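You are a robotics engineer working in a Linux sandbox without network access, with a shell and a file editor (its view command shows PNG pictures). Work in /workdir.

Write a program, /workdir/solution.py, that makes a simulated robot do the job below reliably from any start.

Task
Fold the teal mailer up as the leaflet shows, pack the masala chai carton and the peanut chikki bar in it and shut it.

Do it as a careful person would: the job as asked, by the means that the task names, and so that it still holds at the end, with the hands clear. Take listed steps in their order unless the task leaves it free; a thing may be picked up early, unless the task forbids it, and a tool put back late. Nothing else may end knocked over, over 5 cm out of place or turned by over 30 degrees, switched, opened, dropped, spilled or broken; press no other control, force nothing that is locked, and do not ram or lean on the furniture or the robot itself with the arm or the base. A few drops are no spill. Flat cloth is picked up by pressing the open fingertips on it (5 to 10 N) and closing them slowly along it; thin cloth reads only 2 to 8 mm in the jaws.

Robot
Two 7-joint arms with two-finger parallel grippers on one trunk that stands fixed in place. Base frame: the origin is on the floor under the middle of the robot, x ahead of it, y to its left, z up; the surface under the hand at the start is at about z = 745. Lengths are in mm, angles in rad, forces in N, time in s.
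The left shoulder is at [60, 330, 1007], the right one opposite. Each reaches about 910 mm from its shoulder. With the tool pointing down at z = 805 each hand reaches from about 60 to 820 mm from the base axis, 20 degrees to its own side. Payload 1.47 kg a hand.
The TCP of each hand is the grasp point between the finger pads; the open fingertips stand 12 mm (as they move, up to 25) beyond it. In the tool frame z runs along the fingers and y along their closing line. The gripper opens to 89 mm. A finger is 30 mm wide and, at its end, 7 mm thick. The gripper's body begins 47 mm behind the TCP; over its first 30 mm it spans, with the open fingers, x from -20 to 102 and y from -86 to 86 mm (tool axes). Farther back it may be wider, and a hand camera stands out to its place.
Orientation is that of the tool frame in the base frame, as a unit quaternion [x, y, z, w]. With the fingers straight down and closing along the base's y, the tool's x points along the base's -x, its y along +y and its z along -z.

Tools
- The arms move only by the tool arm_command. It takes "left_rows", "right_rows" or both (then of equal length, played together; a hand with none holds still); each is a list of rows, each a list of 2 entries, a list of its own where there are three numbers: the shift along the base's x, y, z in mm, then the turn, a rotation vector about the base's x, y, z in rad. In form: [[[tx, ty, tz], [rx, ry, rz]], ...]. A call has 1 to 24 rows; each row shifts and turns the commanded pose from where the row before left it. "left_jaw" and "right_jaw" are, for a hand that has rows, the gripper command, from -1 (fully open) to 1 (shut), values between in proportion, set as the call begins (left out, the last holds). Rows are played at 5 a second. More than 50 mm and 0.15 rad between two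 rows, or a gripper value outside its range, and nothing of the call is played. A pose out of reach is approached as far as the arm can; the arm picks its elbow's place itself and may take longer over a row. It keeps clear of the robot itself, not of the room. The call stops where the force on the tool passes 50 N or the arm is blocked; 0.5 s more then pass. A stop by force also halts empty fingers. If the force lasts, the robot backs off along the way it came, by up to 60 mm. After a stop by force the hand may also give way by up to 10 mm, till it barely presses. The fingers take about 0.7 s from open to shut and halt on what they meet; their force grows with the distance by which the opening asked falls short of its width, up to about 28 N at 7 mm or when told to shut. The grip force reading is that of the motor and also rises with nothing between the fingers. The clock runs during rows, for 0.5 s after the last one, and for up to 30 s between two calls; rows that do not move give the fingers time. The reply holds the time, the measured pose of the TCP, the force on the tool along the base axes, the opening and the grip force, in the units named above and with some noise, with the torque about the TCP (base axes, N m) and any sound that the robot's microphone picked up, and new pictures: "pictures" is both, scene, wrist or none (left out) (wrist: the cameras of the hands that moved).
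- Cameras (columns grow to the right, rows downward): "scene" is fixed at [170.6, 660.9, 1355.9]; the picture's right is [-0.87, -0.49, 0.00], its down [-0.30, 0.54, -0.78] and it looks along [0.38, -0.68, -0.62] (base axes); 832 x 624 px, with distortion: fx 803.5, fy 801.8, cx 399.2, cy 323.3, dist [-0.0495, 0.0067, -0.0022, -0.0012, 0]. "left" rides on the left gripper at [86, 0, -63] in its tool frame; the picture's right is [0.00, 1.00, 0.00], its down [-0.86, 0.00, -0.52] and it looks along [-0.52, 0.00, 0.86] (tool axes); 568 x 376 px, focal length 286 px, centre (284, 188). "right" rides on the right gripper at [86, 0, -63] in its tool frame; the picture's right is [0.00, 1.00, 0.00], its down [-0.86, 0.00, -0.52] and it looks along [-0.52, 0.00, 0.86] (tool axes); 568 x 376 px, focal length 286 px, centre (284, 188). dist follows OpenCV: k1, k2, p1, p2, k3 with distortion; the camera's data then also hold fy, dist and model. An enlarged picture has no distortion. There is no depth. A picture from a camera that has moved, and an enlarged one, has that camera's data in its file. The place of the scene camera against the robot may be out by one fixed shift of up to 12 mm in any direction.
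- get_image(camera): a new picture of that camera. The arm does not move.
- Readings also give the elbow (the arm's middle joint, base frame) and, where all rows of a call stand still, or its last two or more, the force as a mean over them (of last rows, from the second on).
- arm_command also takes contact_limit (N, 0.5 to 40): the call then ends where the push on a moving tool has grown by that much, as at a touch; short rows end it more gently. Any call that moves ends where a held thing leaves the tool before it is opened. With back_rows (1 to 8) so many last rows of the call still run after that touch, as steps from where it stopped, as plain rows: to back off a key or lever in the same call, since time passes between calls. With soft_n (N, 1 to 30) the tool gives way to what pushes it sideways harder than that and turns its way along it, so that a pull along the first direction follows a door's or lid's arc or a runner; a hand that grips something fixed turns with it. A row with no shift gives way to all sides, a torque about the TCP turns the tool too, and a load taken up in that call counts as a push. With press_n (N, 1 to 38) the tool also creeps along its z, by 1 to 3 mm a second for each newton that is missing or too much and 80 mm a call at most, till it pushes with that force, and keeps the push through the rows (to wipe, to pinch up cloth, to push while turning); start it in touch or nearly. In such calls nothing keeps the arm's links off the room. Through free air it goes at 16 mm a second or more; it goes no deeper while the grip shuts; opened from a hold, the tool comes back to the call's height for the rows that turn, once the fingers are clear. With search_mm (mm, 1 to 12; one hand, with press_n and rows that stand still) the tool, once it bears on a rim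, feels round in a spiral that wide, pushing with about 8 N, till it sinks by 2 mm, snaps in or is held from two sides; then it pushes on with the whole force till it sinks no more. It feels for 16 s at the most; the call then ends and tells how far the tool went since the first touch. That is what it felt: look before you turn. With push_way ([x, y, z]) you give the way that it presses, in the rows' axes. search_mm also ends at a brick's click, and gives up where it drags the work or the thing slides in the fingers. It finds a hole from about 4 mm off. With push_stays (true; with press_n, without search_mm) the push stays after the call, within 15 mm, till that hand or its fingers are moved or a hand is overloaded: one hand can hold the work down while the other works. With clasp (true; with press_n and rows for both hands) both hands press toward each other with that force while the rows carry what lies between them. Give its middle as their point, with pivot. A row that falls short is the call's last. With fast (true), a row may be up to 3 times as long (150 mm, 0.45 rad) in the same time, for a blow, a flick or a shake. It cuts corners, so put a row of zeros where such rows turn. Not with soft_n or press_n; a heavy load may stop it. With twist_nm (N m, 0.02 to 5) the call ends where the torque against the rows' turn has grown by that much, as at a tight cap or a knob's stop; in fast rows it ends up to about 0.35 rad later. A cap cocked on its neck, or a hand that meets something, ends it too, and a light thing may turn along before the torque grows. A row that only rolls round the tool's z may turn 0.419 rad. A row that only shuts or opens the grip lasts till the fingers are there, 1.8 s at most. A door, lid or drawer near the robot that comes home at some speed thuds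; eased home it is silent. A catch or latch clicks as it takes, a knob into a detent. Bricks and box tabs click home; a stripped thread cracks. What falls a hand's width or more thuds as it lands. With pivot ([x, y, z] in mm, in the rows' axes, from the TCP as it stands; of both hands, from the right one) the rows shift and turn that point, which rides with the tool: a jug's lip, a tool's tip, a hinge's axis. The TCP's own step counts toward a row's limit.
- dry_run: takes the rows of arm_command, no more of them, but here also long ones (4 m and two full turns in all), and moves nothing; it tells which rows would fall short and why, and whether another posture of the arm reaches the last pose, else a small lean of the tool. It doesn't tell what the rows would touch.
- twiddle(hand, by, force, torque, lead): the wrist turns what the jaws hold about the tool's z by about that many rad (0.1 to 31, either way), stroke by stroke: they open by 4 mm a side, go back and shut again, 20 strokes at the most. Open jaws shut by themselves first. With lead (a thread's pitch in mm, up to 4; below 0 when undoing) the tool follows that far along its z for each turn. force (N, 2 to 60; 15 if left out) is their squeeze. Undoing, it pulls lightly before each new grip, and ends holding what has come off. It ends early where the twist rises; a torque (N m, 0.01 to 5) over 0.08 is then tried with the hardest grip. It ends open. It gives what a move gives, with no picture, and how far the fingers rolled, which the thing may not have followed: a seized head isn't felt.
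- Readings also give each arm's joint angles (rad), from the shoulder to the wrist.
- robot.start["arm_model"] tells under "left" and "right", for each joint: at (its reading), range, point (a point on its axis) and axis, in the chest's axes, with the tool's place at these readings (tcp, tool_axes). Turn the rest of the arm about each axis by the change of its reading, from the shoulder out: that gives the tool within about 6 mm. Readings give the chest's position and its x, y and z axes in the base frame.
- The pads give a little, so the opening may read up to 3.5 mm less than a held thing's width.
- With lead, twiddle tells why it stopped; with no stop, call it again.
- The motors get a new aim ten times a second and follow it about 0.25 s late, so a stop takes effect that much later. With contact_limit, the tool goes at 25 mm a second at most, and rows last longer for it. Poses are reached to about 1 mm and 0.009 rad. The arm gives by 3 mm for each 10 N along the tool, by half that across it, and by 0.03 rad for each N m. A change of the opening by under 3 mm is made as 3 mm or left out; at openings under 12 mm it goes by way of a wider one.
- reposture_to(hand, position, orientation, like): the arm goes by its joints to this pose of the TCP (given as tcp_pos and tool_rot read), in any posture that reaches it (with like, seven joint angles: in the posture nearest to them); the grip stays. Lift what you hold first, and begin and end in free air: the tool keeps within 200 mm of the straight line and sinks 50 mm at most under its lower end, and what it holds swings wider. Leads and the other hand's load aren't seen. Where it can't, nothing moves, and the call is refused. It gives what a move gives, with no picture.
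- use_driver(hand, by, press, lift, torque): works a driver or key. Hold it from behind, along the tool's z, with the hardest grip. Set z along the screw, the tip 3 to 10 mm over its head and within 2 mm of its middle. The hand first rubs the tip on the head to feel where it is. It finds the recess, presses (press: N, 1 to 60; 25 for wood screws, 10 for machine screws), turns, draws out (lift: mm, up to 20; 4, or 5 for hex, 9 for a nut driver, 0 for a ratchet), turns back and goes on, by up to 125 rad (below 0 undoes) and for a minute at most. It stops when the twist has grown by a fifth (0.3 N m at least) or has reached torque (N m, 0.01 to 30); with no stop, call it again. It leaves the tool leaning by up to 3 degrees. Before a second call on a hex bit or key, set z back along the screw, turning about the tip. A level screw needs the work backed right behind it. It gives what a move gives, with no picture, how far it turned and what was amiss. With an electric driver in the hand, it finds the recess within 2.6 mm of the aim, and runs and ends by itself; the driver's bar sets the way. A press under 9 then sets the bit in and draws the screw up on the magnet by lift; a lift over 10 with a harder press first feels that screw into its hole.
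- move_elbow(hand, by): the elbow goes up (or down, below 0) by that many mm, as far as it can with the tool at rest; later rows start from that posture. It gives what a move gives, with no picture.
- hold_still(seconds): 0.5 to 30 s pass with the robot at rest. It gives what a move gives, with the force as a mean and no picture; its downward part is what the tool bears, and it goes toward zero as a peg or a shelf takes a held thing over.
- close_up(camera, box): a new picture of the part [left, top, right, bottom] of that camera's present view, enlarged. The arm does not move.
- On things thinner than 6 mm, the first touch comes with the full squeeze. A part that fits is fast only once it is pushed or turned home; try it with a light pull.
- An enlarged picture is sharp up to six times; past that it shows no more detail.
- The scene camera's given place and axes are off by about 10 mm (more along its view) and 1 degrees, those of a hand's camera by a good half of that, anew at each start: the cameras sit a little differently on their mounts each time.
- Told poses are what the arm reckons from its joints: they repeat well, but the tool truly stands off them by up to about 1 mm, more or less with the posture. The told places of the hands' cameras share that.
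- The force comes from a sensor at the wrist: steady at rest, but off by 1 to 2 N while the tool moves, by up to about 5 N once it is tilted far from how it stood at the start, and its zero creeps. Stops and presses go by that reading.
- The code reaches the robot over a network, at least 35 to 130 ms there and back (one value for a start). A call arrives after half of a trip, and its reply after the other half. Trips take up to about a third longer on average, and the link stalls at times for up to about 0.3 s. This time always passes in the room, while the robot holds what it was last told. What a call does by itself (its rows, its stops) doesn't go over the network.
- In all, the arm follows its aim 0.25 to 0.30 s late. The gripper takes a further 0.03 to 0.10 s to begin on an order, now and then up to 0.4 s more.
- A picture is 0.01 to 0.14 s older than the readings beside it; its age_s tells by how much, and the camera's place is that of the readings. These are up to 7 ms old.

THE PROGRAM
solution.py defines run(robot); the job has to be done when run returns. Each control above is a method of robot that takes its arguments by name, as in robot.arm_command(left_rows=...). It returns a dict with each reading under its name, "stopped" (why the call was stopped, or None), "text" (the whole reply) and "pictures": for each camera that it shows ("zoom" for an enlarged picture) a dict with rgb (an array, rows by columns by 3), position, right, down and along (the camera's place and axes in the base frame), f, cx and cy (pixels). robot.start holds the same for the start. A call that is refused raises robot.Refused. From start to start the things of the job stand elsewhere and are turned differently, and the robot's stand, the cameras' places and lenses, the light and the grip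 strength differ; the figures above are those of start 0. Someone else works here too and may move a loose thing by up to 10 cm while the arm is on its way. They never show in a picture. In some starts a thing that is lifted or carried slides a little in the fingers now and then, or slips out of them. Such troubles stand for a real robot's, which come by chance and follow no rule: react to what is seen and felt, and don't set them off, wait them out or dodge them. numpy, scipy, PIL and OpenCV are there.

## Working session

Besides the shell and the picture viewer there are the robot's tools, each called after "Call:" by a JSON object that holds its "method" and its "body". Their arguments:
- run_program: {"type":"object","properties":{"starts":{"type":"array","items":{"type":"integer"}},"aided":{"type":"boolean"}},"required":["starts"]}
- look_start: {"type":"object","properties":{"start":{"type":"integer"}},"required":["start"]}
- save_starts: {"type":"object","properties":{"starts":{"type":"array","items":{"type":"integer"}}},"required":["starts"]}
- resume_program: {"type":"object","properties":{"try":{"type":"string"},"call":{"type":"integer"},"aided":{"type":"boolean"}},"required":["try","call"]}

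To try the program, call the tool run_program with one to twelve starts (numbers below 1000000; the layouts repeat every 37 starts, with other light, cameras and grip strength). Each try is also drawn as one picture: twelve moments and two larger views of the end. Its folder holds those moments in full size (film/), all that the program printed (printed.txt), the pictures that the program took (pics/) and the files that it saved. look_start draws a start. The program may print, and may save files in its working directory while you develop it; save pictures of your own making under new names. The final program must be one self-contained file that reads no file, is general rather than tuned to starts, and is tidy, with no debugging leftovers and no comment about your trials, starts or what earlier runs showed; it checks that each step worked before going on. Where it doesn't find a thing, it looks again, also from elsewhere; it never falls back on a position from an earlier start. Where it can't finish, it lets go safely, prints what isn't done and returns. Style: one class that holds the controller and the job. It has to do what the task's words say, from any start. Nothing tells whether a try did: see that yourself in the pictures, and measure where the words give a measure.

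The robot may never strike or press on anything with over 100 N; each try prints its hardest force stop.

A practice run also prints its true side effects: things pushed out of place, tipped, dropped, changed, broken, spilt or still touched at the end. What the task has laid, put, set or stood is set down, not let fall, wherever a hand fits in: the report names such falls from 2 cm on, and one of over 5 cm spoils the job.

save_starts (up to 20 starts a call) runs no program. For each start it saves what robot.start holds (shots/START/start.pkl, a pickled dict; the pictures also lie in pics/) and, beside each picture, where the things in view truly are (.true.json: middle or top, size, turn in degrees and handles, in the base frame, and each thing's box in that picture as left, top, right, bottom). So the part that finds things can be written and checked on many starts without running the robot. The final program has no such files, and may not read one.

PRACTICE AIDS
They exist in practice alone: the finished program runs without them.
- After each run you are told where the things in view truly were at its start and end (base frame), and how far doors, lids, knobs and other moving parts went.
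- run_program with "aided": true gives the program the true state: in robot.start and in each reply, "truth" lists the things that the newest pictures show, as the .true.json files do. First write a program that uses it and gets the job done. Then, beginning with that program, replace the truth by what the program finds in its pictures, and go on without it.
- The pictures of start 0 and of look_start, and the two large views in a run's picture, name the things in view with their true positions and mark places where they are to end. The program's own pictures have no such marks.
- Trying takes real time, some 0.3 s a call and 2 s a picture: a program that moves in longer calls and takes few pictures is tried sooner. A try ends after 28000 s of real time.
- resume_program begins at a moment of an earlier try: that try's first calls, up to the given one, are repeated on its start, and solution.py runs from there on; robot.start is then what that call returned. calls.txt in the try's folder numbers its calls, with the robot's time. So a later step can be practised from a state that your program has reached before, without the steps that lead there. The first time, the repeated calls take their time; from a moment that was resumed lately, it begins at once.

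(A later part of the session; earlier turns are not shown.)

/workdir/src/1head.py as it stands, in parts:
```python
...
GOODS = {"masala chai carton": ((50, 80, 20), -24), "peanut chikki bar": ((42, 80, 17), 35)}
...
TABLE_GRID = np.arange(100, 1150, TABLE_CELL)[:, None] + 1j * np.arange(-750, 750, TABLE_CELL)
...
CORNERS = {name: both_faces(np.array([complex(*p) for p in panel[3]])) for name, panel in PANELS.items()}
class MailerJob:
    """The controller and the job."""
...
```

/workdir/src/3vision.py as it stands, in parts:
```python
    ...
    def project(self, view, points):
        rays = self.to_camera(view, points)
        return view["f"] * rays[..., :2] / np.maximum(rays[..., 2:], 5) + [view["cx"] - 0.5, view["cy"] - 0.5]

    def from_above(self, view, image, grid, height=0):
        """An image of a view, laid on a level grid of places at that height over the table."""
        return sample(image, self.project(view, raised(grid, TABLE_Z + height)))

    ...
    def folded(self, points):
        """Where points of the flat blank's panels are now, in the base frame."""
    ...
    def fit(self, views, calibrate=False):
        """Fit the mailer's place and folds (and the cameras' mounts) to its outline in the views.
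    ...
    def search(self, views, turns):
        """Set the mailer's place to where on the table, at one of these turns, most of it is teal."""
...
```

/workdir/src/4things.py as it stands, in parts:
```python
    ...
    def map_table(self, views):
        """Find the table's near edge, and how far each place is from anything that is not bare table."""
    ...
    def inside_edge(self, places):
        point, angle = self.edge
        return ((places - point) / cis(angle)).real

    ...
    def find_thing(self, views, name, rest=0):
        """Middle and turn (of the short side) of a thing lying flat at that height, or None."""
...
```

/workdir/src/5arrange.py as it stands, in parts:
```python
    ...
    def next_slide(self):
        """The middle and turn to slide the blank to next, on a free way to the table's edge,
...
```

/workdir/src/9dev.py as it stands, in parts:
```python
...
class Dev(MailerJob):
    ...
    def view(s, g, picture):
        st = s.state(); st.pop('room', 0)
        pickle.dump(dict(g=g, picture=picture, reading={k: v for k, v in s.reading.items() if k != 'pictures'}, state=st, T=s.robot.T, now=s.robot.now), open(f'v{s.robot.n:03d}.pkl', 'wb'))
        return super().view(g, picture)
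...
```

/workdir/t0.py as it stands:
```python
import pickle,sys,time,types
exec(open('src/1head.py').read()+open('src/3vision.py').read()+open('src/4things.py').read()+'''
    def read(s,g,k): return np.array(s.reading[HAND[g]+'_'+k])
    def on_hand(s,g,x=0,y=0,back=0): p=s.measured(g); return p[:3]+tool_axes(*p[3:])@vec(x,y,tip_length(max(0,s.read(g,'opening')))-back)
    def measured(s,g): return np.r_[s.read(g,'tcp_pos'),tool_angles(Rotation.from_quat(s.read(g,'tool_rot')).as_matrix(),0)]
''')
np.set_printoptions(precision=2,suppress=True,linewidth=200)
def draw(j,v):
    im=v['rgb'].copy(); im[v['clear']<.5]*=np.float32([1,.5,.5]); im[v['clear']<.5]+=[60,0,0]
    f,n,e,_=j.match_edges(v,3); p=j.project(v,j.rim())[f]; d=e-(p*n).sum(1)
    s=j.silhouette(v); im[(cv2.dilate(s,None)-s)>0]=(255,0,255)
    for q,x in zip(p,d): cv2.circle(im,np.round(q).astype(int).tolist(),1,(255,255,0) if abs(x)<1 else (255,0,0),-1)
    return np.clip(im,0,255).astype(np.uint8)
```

Call:
{"method": "run_program", "body": {"starts": [11,9], "aided": true}}

```text
start 11: the program ran to its end; ended at 122 s after 64 calls; force stops 0; side effects: gift box left side is still touched; gift box left roll is still touched; gift box left inner is still touched; picture: runs/057_start11/film.png
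truly, at the start (base frame, mm): teal mailer middle [475.0, -18.0, 746.0], turned -109.0 degrees; masala chai carton middle [479.0, 277.0, 755.0], turned -63.0 degrees; teal mailer inside top [479.0, -19.0, 748.0], turned -109.0 degrees; peanut chikki bar middle [570.0, -272.0, 753.0], turned -136.0 degrees; teal mailer right lid wing middle [606.0, -174.0, 746.0], turned to 0.0 degrees (shut 90.0, open 0.0); teal mailer right back ear middle [519.0, -154.0, 746.0], turned to 0.0 degrees (shut 90.0, open 0.0); teal mailer right inner wall middle [412.0, -201.0, 746.0], turned to 0.0 degrees (shut 90.0, open 0.0); teal mailer right wall top middle [423.0, -169.0, 746.0], turned to 0.0 degrees (shut 90.0, open 0.0); teal mailer right outer wall middle [434.0, -136.0, 746.0], turned to -0.0 degrees (shut 90.0, open 0.0); teal mailer lid middle [640.0, -74.0, 746.0], turned to -0.0 degrees (shut 90.0, open 0.0); brass sev die middle [458.0, -519.0, 767.0], turned -13.0 degrees; teal mailer back wall middle [558.0, -46.0, 746.0], turned to -0.0 degrees (shut 90.0, open 0.0); teal mailer left front ear middle [430.0, 119.0, 746.0], turned to -0.0 degrees (shut 90.0, open 0.0); teal mailer tuck flap middle [718.0, -101.0, 746.0], turned to -0.0 degrees (shut 90.0, open 0.0); die rest middle [414.0, -509.0, 755.0], turned -103.0 degrees; steel gathiya die middle [369.0, -498.0, 767.0], turned -13.0 degrees
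truly, at the end (base frame, mm): teal mailer middle [420.0, -4.0, 747.0], turned -102.0 degrees; masala chai carton middle [479.0, 277.0, 755.0], turned -63.0 degrees; teal mailer inside top [424.0, -5.0, 748.0], turned -102.0 degrees; peanut chikki bar middle [570.0, -272.0, 753.0], turned -136.0 degrees; teal mailer left wall top middle [452.0, 153.0, 746.0], turned to 0.4 degrees (shut 90.0, open 0.0); teal mailer left inner wall middle [459.0, 186.0, 747.0], turned to -0.1 degrees (shut 90.0, open 0.0); teal mailer left outer wall middle [445.0, 119.0, 746.0], turned to -0.0 degrees (shut 90.0, open 0.0); teal mailer left back ear middle [505.0, 96.0, 776.0], turned to -12.8 degrees (shut 90.0, open 0.0); teal mailer left front ear middle [380.0, 121.0, 776.0], turned to -10.5 degrees (shut 90.0, open 0.0); teal mailer left lid wing middle [501.0, 87.0, 865.0], turned to 0.3 degrees (shut 90.0, open 0.0); teal mailer back wall middle [477.0, -15.0, 778.0], turned to 87.4 degrees (shut 90.0, open 0.0); teal mailer front wall middle [362.0, 8.0, 778.0], turned to 84.3 degrees (shut 90.0, open 0.0); teal mailer lid middle [480.0, -16.0, 864.0], turned to 1.3 degrees (shut 90.0, open 0.0); teal mailer right lid wing middle [458.0, -119.0, 865.0], turned to 1.4 degrees (shut 90.0, open 0.0); teal mailer tuck flap middle [482.0, -16.0, 947.0], turned to 0.0 degrees (shut 90.0, open 0.0); teal mailer right front ear middle [335.0, -103.0, 776.0], turned to -10.5 degrees (shut 90.0, open 0.0)
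truly, parts that move: teal mailer right lid wing turns from 90 (shut) to 0 (open) degrees: 0 at the start, 0 to 3.1 on the way, 1.4 at the end; teal mailer right back ear turns from 90 (shut) to 0 (open) degrees: 0 at the start, -27.8 to 0.2 on the way, -27.8 at the end; teal mailer right inner wall turns from 90 (shut) to 0 (open) degrees: 0 at the start, 0 to 0 on the way, 0 at the end; teal mailer right wall top turns from 90 (shut) to 0 (open) degrees: 0 at the start, 0 to 0 on the way, 0 at the end; teal mailer right outer wall turns from 90 (shut) to 0 (open) degrees: -0 at the start, -0 to 1.4 on the way, 0 at the end; teal mailer lid turns from 90 (shut) to 0 (open) degrees: -0 at the start, -0 to 6.3 on the way, 1.3 at the end; teal mailer back wall turns from 90 (shut) to 0 (open) degrees: -0 at the start, -0 to 148.1 on the way, 87.4 at the end; teal mailer left front ear turns from 90 (shut) to 0 (open) degrees: -0 at the start, -26.4 to -0 on the way, -10.5 at the end
stopped at step 5

start 9: the program ran to its end; ended at 34 s after 24 calls; force stops 0; side effects: none; picture: runs/057_start9/film.png
truly, at the start (base frame, mm): teal mailer middle [630.0, 253.0, 746.0], turned 129.0 degrees; masala chai carton middle [363.0, 408.0, 755.0], turned -151.0 degrees; teal mailer inside top [627.0, 251.0, 748.0], turned 129.0 degrees; peanut chikki bar middle [594.0, -69.0, 753.0], turned -72.0 degrees; teal mailer left lid wing middle [560.0, 62.0, 746.0], turned to 0.0 degrees (shut 90.0, open 0.0); teal mailer right inner wall middle [509.0, 404.0, 746.0], turned to 0.0 degrees (shut 90.0, open 0.0); teal mailer right wall top middle [530.0, 378.0, 746.0], turned to 0.0 degrees (shut 90.0, open 0.0); teal mailer right outer wall middle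 [552.0, 351.0, 746.0], turned to -0.0 degrees (shut 90.0, open 0.0); teal mailer left back ear middle [635.0, 109.0, 746.0], turned to 0.0 degrees (shut 90.0, open 0.0); teal mailer right back ear middle [491.0, 289.0, 746.0], turned to 0.0 degrees (shut 90.0, open 0.0); teal mailer tuck flap middle [430.0, 92.0, 746.0], turned to -0.0 degrees (shut 90.0, open 0.0); teal mailer lid middle [494.0, 144.0, 746.0], turned to -0.0 degrees (shut 90.0, open 0.0); teal mailer right front ear middle [626.0, 397.0, 746.0], turned to -0.0 degrees (shut 90.0, open 0.0); teal mailer right lid wing middle [428.0, 226.0, 746.0], turned to 0.0 degrees (shut 90.0, open 0.0); teal mailer back wall middle [561.0, 198.0, 746.0], turned to -0.0 degrees (shut 90.0, open 0.0); teal mailer left inner wall middle [752.0, 102.0, 746.0], turned to 0.0 degrees (shut 90.0, open 0.0)
truly, at the end (base frame, mm): teal mailer middle [566.0, 259.0, 747.0], turned 168.0 degrees; masala chai carton middle [347.0, 411.0, 755.0], turned -162.0 degrees; teal mailer inside top [565.0, 255.0, 748.0], turned 168.0 degrees; peanut chikki bar middle [594.0, -69.0, 753.0], turned -72.0 degrees; teal mailer left lid wing middle [632.0, 66.0, 747.0], turned to 0.0 degrees (shut 90.0, open 0.0); teal mailer left back ear middle [660.0, 150.0, 747.0], turned to 0.0 degrees (shut 90.0, open 0.0); teal mailer lid middle [530.0, 89.0, 747.0], turned to -0.0 degrees (shut 90.0, open 0.0); teal mailer tuck flap middle [512.0, 8.0, 747.0], turned to 0.0 degrees (shut 90.0, open 0.0); teal mailer back wall middle [548.0, 173.0, 747.0], turned to -0.0 degrees (shut 90.0, open 0.0); teal mailer left outer wall middle [688.0, 233.0, 747.0], turned to 0.0 degrees (shut 90.0, open 0.0); teal mailer left wall top middle [722.0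, 226.0, 747.0], turned to 0.0 degrees (shut 90.0, open 0.0); teal mailer left inner wall middle [756.0, 219.0, 747.0], turned to -0.0 degrees (shut 90.0, open 0.0); teal mailer right lid wing middle [426.0, 110.0, 747.0], turned to 0.0 degrees (shut 90.0, open 0.0); teal mailer right back ear middle [435.0, 198.0, 747.0], turned to 0.0 degrees (shut 90.0, open 0.0); teal mailer left front ear middle [696.0, 320.0, 747.0], turned to 0.0 degrees (shut 90.0, open 0.0); teal mailer front wall middle [584.0, 345.0, 747.0], turned to 0.0 degrees (shut 90.0, open 0.0)
truly, parts that move: teal mailer left lid wing turns from 90 (shut) to 0 (open) degrees: 0 at the start, 0 to 0 on the way, 0 at the end; teal mailer right inner wall turns from 90 (shut) to 0 (open) degrees: 0 at the start, 0 to 0.1 on the way, 0.1 at the end; teal mailer right wall top turns from 90 (shut) to 0 (open) degrees: 0 at the start, 0 to 0.2 on the way, 0.2 at the end; teal mailer right outer wall turns from 90 (shut) to 0 (open) degrees: -0 at the start, -0 to -0 on the way, -0 at the end; teal mailer left back ear turns from 90 (shut) to 0 (open) degrees: 0 at the start, 0 to 0 on the way, 0 at the end; teal mailer right back ear turns from 90 (shut) to 0 (open) degrees: 0 at the start, 0 to 0 on the way, 0 at the end; teal mailer tuck flap turns from 90 (shut) to 0 (open) degrees: -0 at the start, -0 to -0 on the way, 0 at the end; teal mailer lid turns from 90 (shut) to 0 (open) degrees: -0 at the start, -0 to -0 on the way, -0 at the end
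Trouble in sliding the blank to the table's edge: the arm was stopped (None).
stopped at step 1
```

```bash
cd /workdir && for d in runs/057*; do echo == $d; cat $d/log.txt; done
```

```text
== runs/057_start11
STEP 0 finding the things call 0 t 0.0
STEP 1 sliding the blank to the table's edge call 18 t 18.7
 plan [461.-22.j 257. +0.j] [0.7 4.7] [328.6+9.j -13. +0.j]
 look 24 r ok 1.00 [0.2 0.3 0.1] [411.9  -9.2 256.6] err [-1.4  0.8  0.4  0. ] F=0/0 B=0/-0
 plan [461.-22.j 257. +0.j] [0.1 4.1] [328.6+9.j -13. +0.j]
STEP 2 folding up the front wall call 24 t 31.1
 plan [461.-22.j 257. +0.j] [0.1 4.1] [328.6+9.j -13. +0.j]
 look 30 r ok 0.99 [0.4 0.3 0.1] [411.9  -9.4 256.7] err [-1.6  0.7  0.3  0. ] F=0/0 B=0/0
 look 37 r ok 0.99 [0.4 0.3 0.1] [412.2  -9.4 256.8] err [-1.5  0.4  0.2  0. ] F=88/84 B=0/0
STEP 3 creasing the back wall call 37 t 58.7
 look 56 r ok 0.92 [0.3 0.3 0.1] [413.6  -6.7 256.8] err [-0.8  0.3  0.2  0. ] F=88/84 B=25/25
STEP 4 folding up the back wall call 56 t 95.8
 look 64 r ok 0.97 [0.3 0.3 0.1] [420.   -5.1 258.4] err [-1.1 -0.3 -0.4  0. ] F=88/84 B=89/87
STEP 5 folding in the right back ear call 64 t 121.5
== runs/057_start9
STEP 0 finding the things call 0 t 0.0
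STEP 1 sliding the blank to the table's edge call 18 t 18.8
 plan [543.+195.j 176.  +0.j] [1094.6  144.1] [333.3+154.6j  13.5  +0.j ]
   ! 23 ['left hand out of reach, approached as far as the arm can: row 8 (row 8: the arm would meet the other arm; short by 34.0 mm and 0.052 rad)']
TROUBLE 23 the arm was stopped (None)
```

View /workdir/runs/057_start11/film.png

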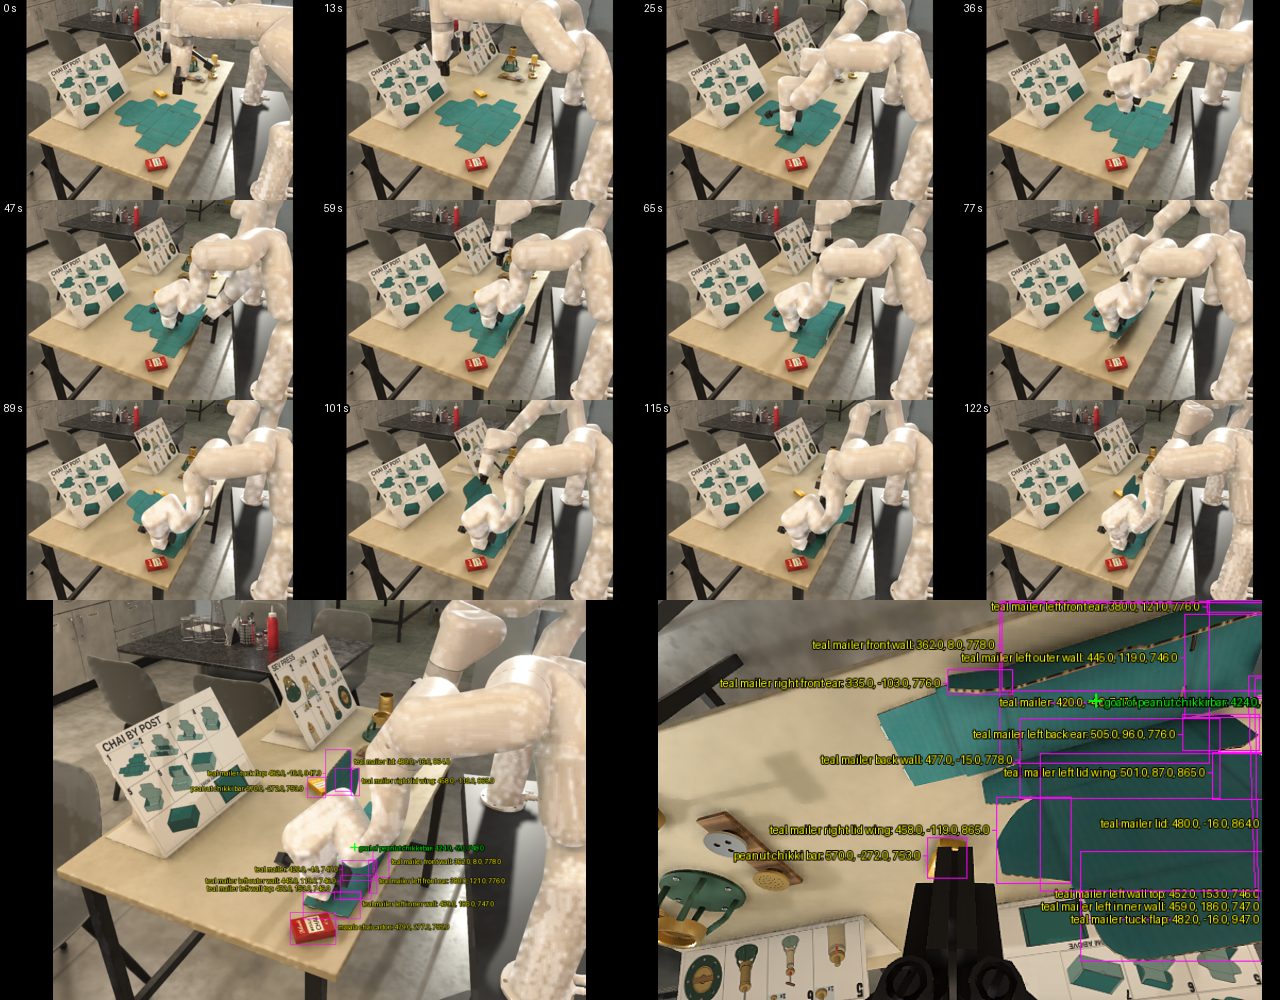

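View /workdir/runs/057_start9/film.png

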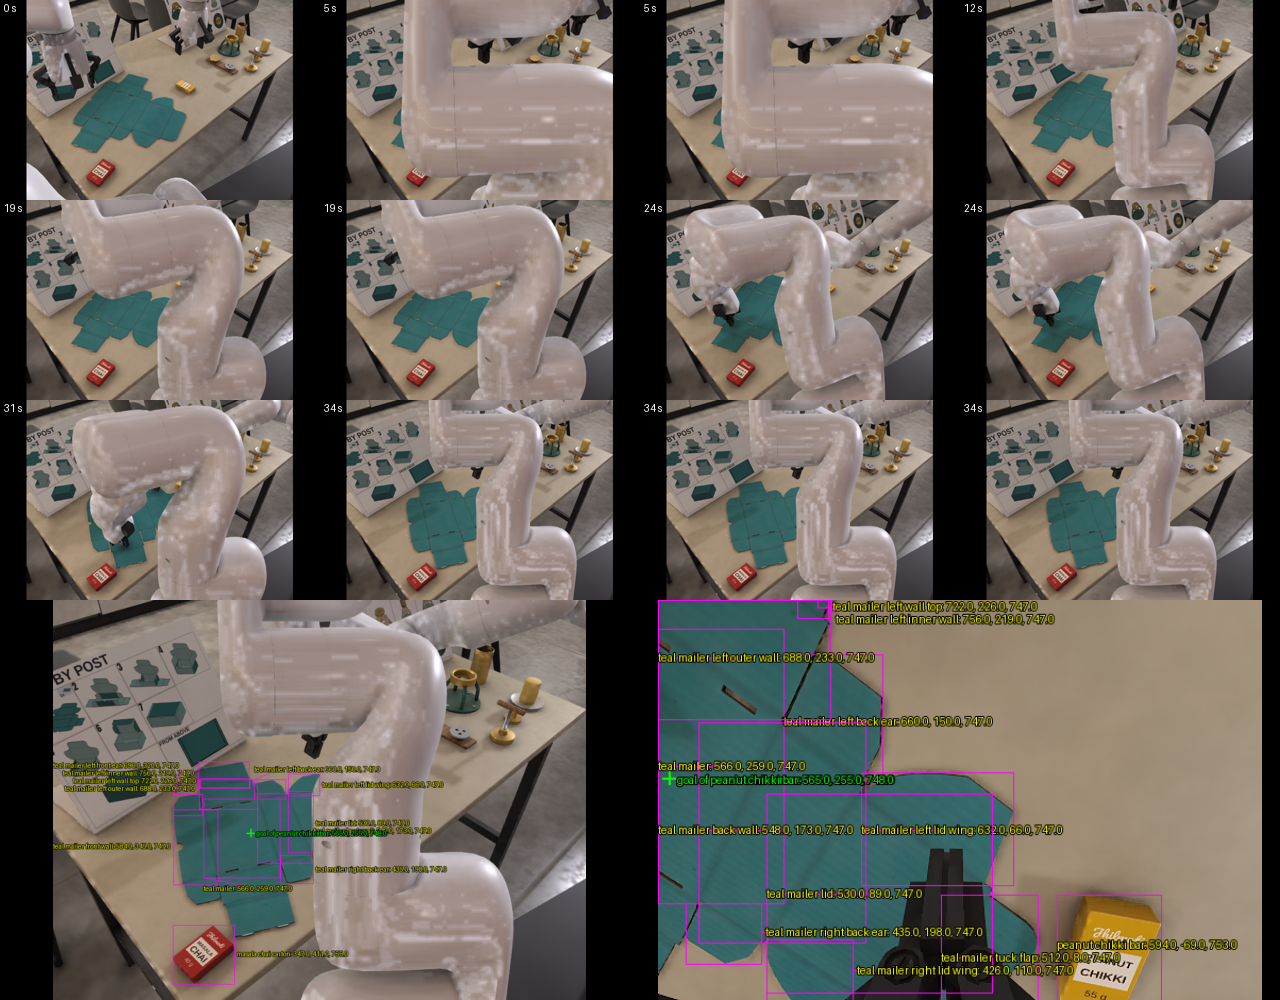

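```bash
cd /workdir && cat t1.py; cat mont.py; tail -8 runs/057_start9/moves.txt; tail -6 runs/057_start9/q.txt; ls runs/057_start9
```

```text
from t0 import *
ims=[]
for s in (5,6,9,10):
    out,T=pickle.load(open(f'runs/055_start{s}/survey.pkl','rb'))
    j=MailerJob(types.SimpleNamespace(start=out[0])); V=[]
    for o in out:
        j.reading=o; V+=[j.view(g,o['pictures'][HAND[g]]) for g in HAND]
    j.search(V[:8],range(0,360,4)); j.fit(V,True); t=time.time(); j.map_table(V); print(s,j.edge,time.time()-t)
    for n in GOODS:
        t=time.time(); print(j.find_thing(V,n),T[n]['centre'],T[n]['yaw']%180,j.fits[:9],time.time()-t)
    im=np.zeros(TABLE_GRID.shape+(3,),np.float32)
    for v in V[:8]:
        m=j.from_above(v,v['clear'],TABLE_GRID)>.99; im[m]=j.from_above(v,v['rgb'],TABLE_GRID)[m]
    im[j.room<0]=im[j.room<0]*.6+[0,0,100]; im[abs(j.inside_edge(TABLE_GRID))<1.3]=(255,0,0); ims.append(im[::-1,::-1])
cv2.imwrite('v/a.png',np.vstack([np.hstack(ims[:2]),np.hstack(ims[2:])])[...,::-1])
import sys
from PIL import Image
ims=[Image.open(f).convert('RGB') for f in sys.argv[1:]]
H=min(500,max(i.height for i in ims)); ims=[i.resize((i.width*H//i.height,H)) for i in ims]
rows=[[]]
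for i in ims:
    if sum(j.width for j in rows[-1])+i.width>1750: rows.append([])
    rows[-1].append(i)
o=Image.new('RGB',(max(sum(j.width for j in r) for r in rows),H*len(rows)))
for k,r in enumerate(rows):
    x=0
    for i in r: o.paste(i,(x,k*H)); x+=i.width
o.save('v/a.png')
10 12.4 visit 552 r[170.8 620.4 330. ] F[ 0.   0.2 -0.5] w0.0 l[170.7 620.9 331.3] F[-0.1  0.1 -0.1] w0.0
13 15.8 visit 552 r[260.6 560.7 330.8] F[0.  0.2 0. ] w0.0 l[260.5 560.3 331.2] F[ 0.4 -0.1 -0.3] w0.0
16 18.8 visit 552 r[-149.   217.6  180.2] F[-0.1  0.3 -0.1] w0.0 l[-85.7  29.6 181.6] F[-0.3 -0.2  0.2] w0.0
19 24.4 slide_blank 636 r[-111.   190.1   10.3] F[ 0.1 -0.3  0.3] w0.0 l[-120.2  -30.6   10.5] F[-0.3 -0.1 -0.1] w0.0
20 26.1 slide_blank 637 r[-111.   190.     3.4] F[0.  2.4 6.2] w0.0 l[-120.2  -30.8    4. ] F[1.4 1.9 6.5] w0.0
21 30.7 slide_blank 638 r[-162.2  111.     5.5] F[-0.3  2.4  6.7] w0.0 l[-155.7  127.8    3.9] F[ 0.1 -3.4  6.6] w0.0
22 31.9 slide_blank 640 r[-161.3  112.3   70.3] F[-0.1 -0.2 -0.3] w0.0 l[-157.7  131.9   69.8] F[ 0.   0.  -0.4] w0.0
23 34.2 park 665 r[-161.6  111.1   72.3] F[ 0.2 -0.3  0. ] w0.0 l[116.2  93.9 219.1] F[-0.   0.3 -0.1] w0.0
16 visit 552 [ 0.6  0.4 -0.1  1.5  0.   1.2  1.6] [ 199. -230. 1250.] [ 0.4  0.1 -0.3  2.   0.   1.1  1.1] [ 140.  317. 1293.]
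19 slide_blank 636 [0.6 0.6 0.1 1.8 0.2 0.5 0.9] [ 234. -213. 1218.] [ 0.1  0.5 -0.2  2.   0.4  0.7 -0.8] [ 238.  326. 1245.]
20 slide_blank 637 [0.6 0.6 0.1 1.8 0.2 0.5 0.9] [ 237. -212. 1215.] [ 0.1  0.5 -0.2  2.   0.4  0.7 -0.8] [ 242.  326. 1243.]
21 slide_blank 638 [ 0.4  0.9  0.2  1.4 -0.1  0.7  0.1] [ 294. -220. 1154.] [ 0.4  0.1 -0.3  2.6  0.4  0.5  0.1] [ 138.  317. 1294.]
22 slide_blank 640 [ 0.4  0.8  0.2  1.4 -0.   0.8  0.2] [ 278. -228. 1182.] [ 0.3 -0.1 -0.3  2.6  0.2  0.7  0.3] [  79.  340. 1304.]
23 park 665 [ 0.4  0.8  0.2  1.4 -0.   0.8  0.2] [ 278. -228. 1182.] [ 0.5  0.5 -0.1  1.3  0.1  1.3  0.3] [ 228.  254. 1240.]
calls.txt
film
film.png
log.txt
moves.txt
pics
printed.txt
q.txt
s00.pkl
s01.pkl
solution.py
v005.pkl
v006.pkl
v008.pkl
v009.pkl
v011.pkl
v012.pkl
v014.pkl
v015.pkl
v017.pkl
v018.pkl
```

```bash
cd /workdir && cat t0.py && cat > rp.py <<'E'
"""replay helpers"""
import glob,pickle,types,sys,time
import numpy as np, cv2
np.set_printoptions(precision=1,suppress=True,linewidth=200)
exec(''.join(open(f).read() for f in sorted(glob.glob('/workdir/src/[1-8]*.py'))))
AM=pickle.load(open('/workdir/shots/0/start.pkl','rb'))['arm_model']
def load(f,j=None,state=True):
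    d=pickle.load(open(f,'rb')); r=dict(d['reading']); r.setdefault('arm_model',AM)
    if j is None: j=MailerJob(types.SimpleNamespace(start=r))
    j.reading=r
    if state: j.__dict__.update({k:v for k,v in d['state'].items() if k not in('T',)})
    j.T=d['T']; j.now=d['now']
    return j,j.view(d['g'],d['picture'])
def draw(j,v,k=1.5):
    im=cv2.resize(np.uint8(v['rgb']*(0.5+0.5*v['clear'][...,None])),None,fx=k,fy=k)
    for c in j.folded(CORNERS):
        p=(j.project(v,c[len(c)//2:])+.5)*k-.5
        cv2.polylines(im,[np.int32(p*8)],True,(255,0,255),1,cv2.LINE_AA,3)
    return im
def save(ims,n=2):
    ims=list(ims)
    while len(ims)%n: ims.append(ims[0]*0)
    cv2.imwrite('/workdir/v/a.png',np.vstack([np.hstack(ims[i:i+n]) for i in range(0,len(ims),n)])[...,::-1])
def survey(d):
    j=None;V=[]
    for f in sorted(glob.glob(d+'/v*.pkl'))[:10]:
        j,v=load(f,j,False); V.append(v)
    j.search(V[:8],range(0,360,4)); j.fit(V[:8],True); j.fit(V,True); j.map_table(V)
    for n in GOODS: j.goods[n]=j.find_thing(V,n)
    return j,V
def roommap(j,V):
    im=np.zeros(TABLE_GRID.shape+(3,),np.float32)
    for v in V[:8]:
        m=j.from_above(v,v['clear'],TABLE_GRID)>.99; im[m]=j.from_above(v,v['rgb'],TABLE_GRID)[m]
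    im[j.room<0]=im[j.room<0]*.6+[0,0,100]; im[abs(j.inside_edge(TABLE_GRID))<1.3]=(255,0,0); return im[::-1,::-1]
E
cat > t5.py <<'E'
from rp import *
ims=[]
for d in sys.argv[1:]:
    j,V=survey(d); print(d,j.place,j.goods,j.next_slide(),j.plan); ims.append(roommap(j,V))
save(ims,min(3,len(ims)))
E
python3 t5.py runs/057_start9 runs/057_start11
```

```text
import pickle,sys,time,types
exec(open('src/1head.py').read()+open('src/3vision.py').read()+open('src/4things.py').read()+'''
    def read(s,g,k): return np.array(s.reading[HAND[g]+'_'+k])
    def on_hand(s,g,x=0,y=0,back=0): p=s.measured(g); return p[:3]+tool_axes(*p[3:])@vec(x,y,tip_length(max(0,s.read(g,'opening')))-back)
    def measured(s,g): return np.r_[s.read(g,'tcp_pos'),tool_angles(Rotation.from_quat(s.read(g,'tool_rot')).as_matrix(),0)]
''')
np.set_printoptions(precision=2,suppress=True,linewidth=200)
def draw(j,v):
    im=v['rgb'].copy(); im[v['clear']<.5]*=np.float32([1,.5,.5]); im[v['clear']<.5]+=[60,0,0]
    f,n,e,_=j.match_edges(v,3); p=j.project(v,j.rim())[f]; d=e-(p*n).sum(1)
    s=j.silhouette(v); im[(cv2.dilate(s,None)-s)>0]=(255,0,255)
    for q,x in zip(p,d): cv2.circle(im,np.round(q).astype(int).tolist(),1,(255,255,0) if abs(x)<1 else (255,0,0),-1)
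    return np.clip(im,0,255).astype(np.uint8)
runs/057_start9 [630.1 252.1 128.7] {'masala chai carton': array([363.5, 406.7,  28.9]), 'peanut chikki bar': array([593.6, -68.5, 108.7])} (np.complex128(543.2350881669391+194.61317791074018j), np.float64(176.30154647753324)) (np.float64(1094.5387652056943), np.float64(140.66014742729288))
runs/057_start11 [474.  -18.3 251.1] {'masala chai carton': array([477.5, 276.9, 117.3]), 'peanut chikki bar': array([ 569.6, -272.6,   43.3])} (np.complex128(461.1263550949211-21.646415357277554j), np.float64(257.0)) (np.float64(0.731336228823758), np.float64(4.731336228823758))[ WARN:0@5.287] global loadsave.cpp:1063 imwrite_ Unsupported depth image for selected encoder is fallbacked to CV_8U.
```

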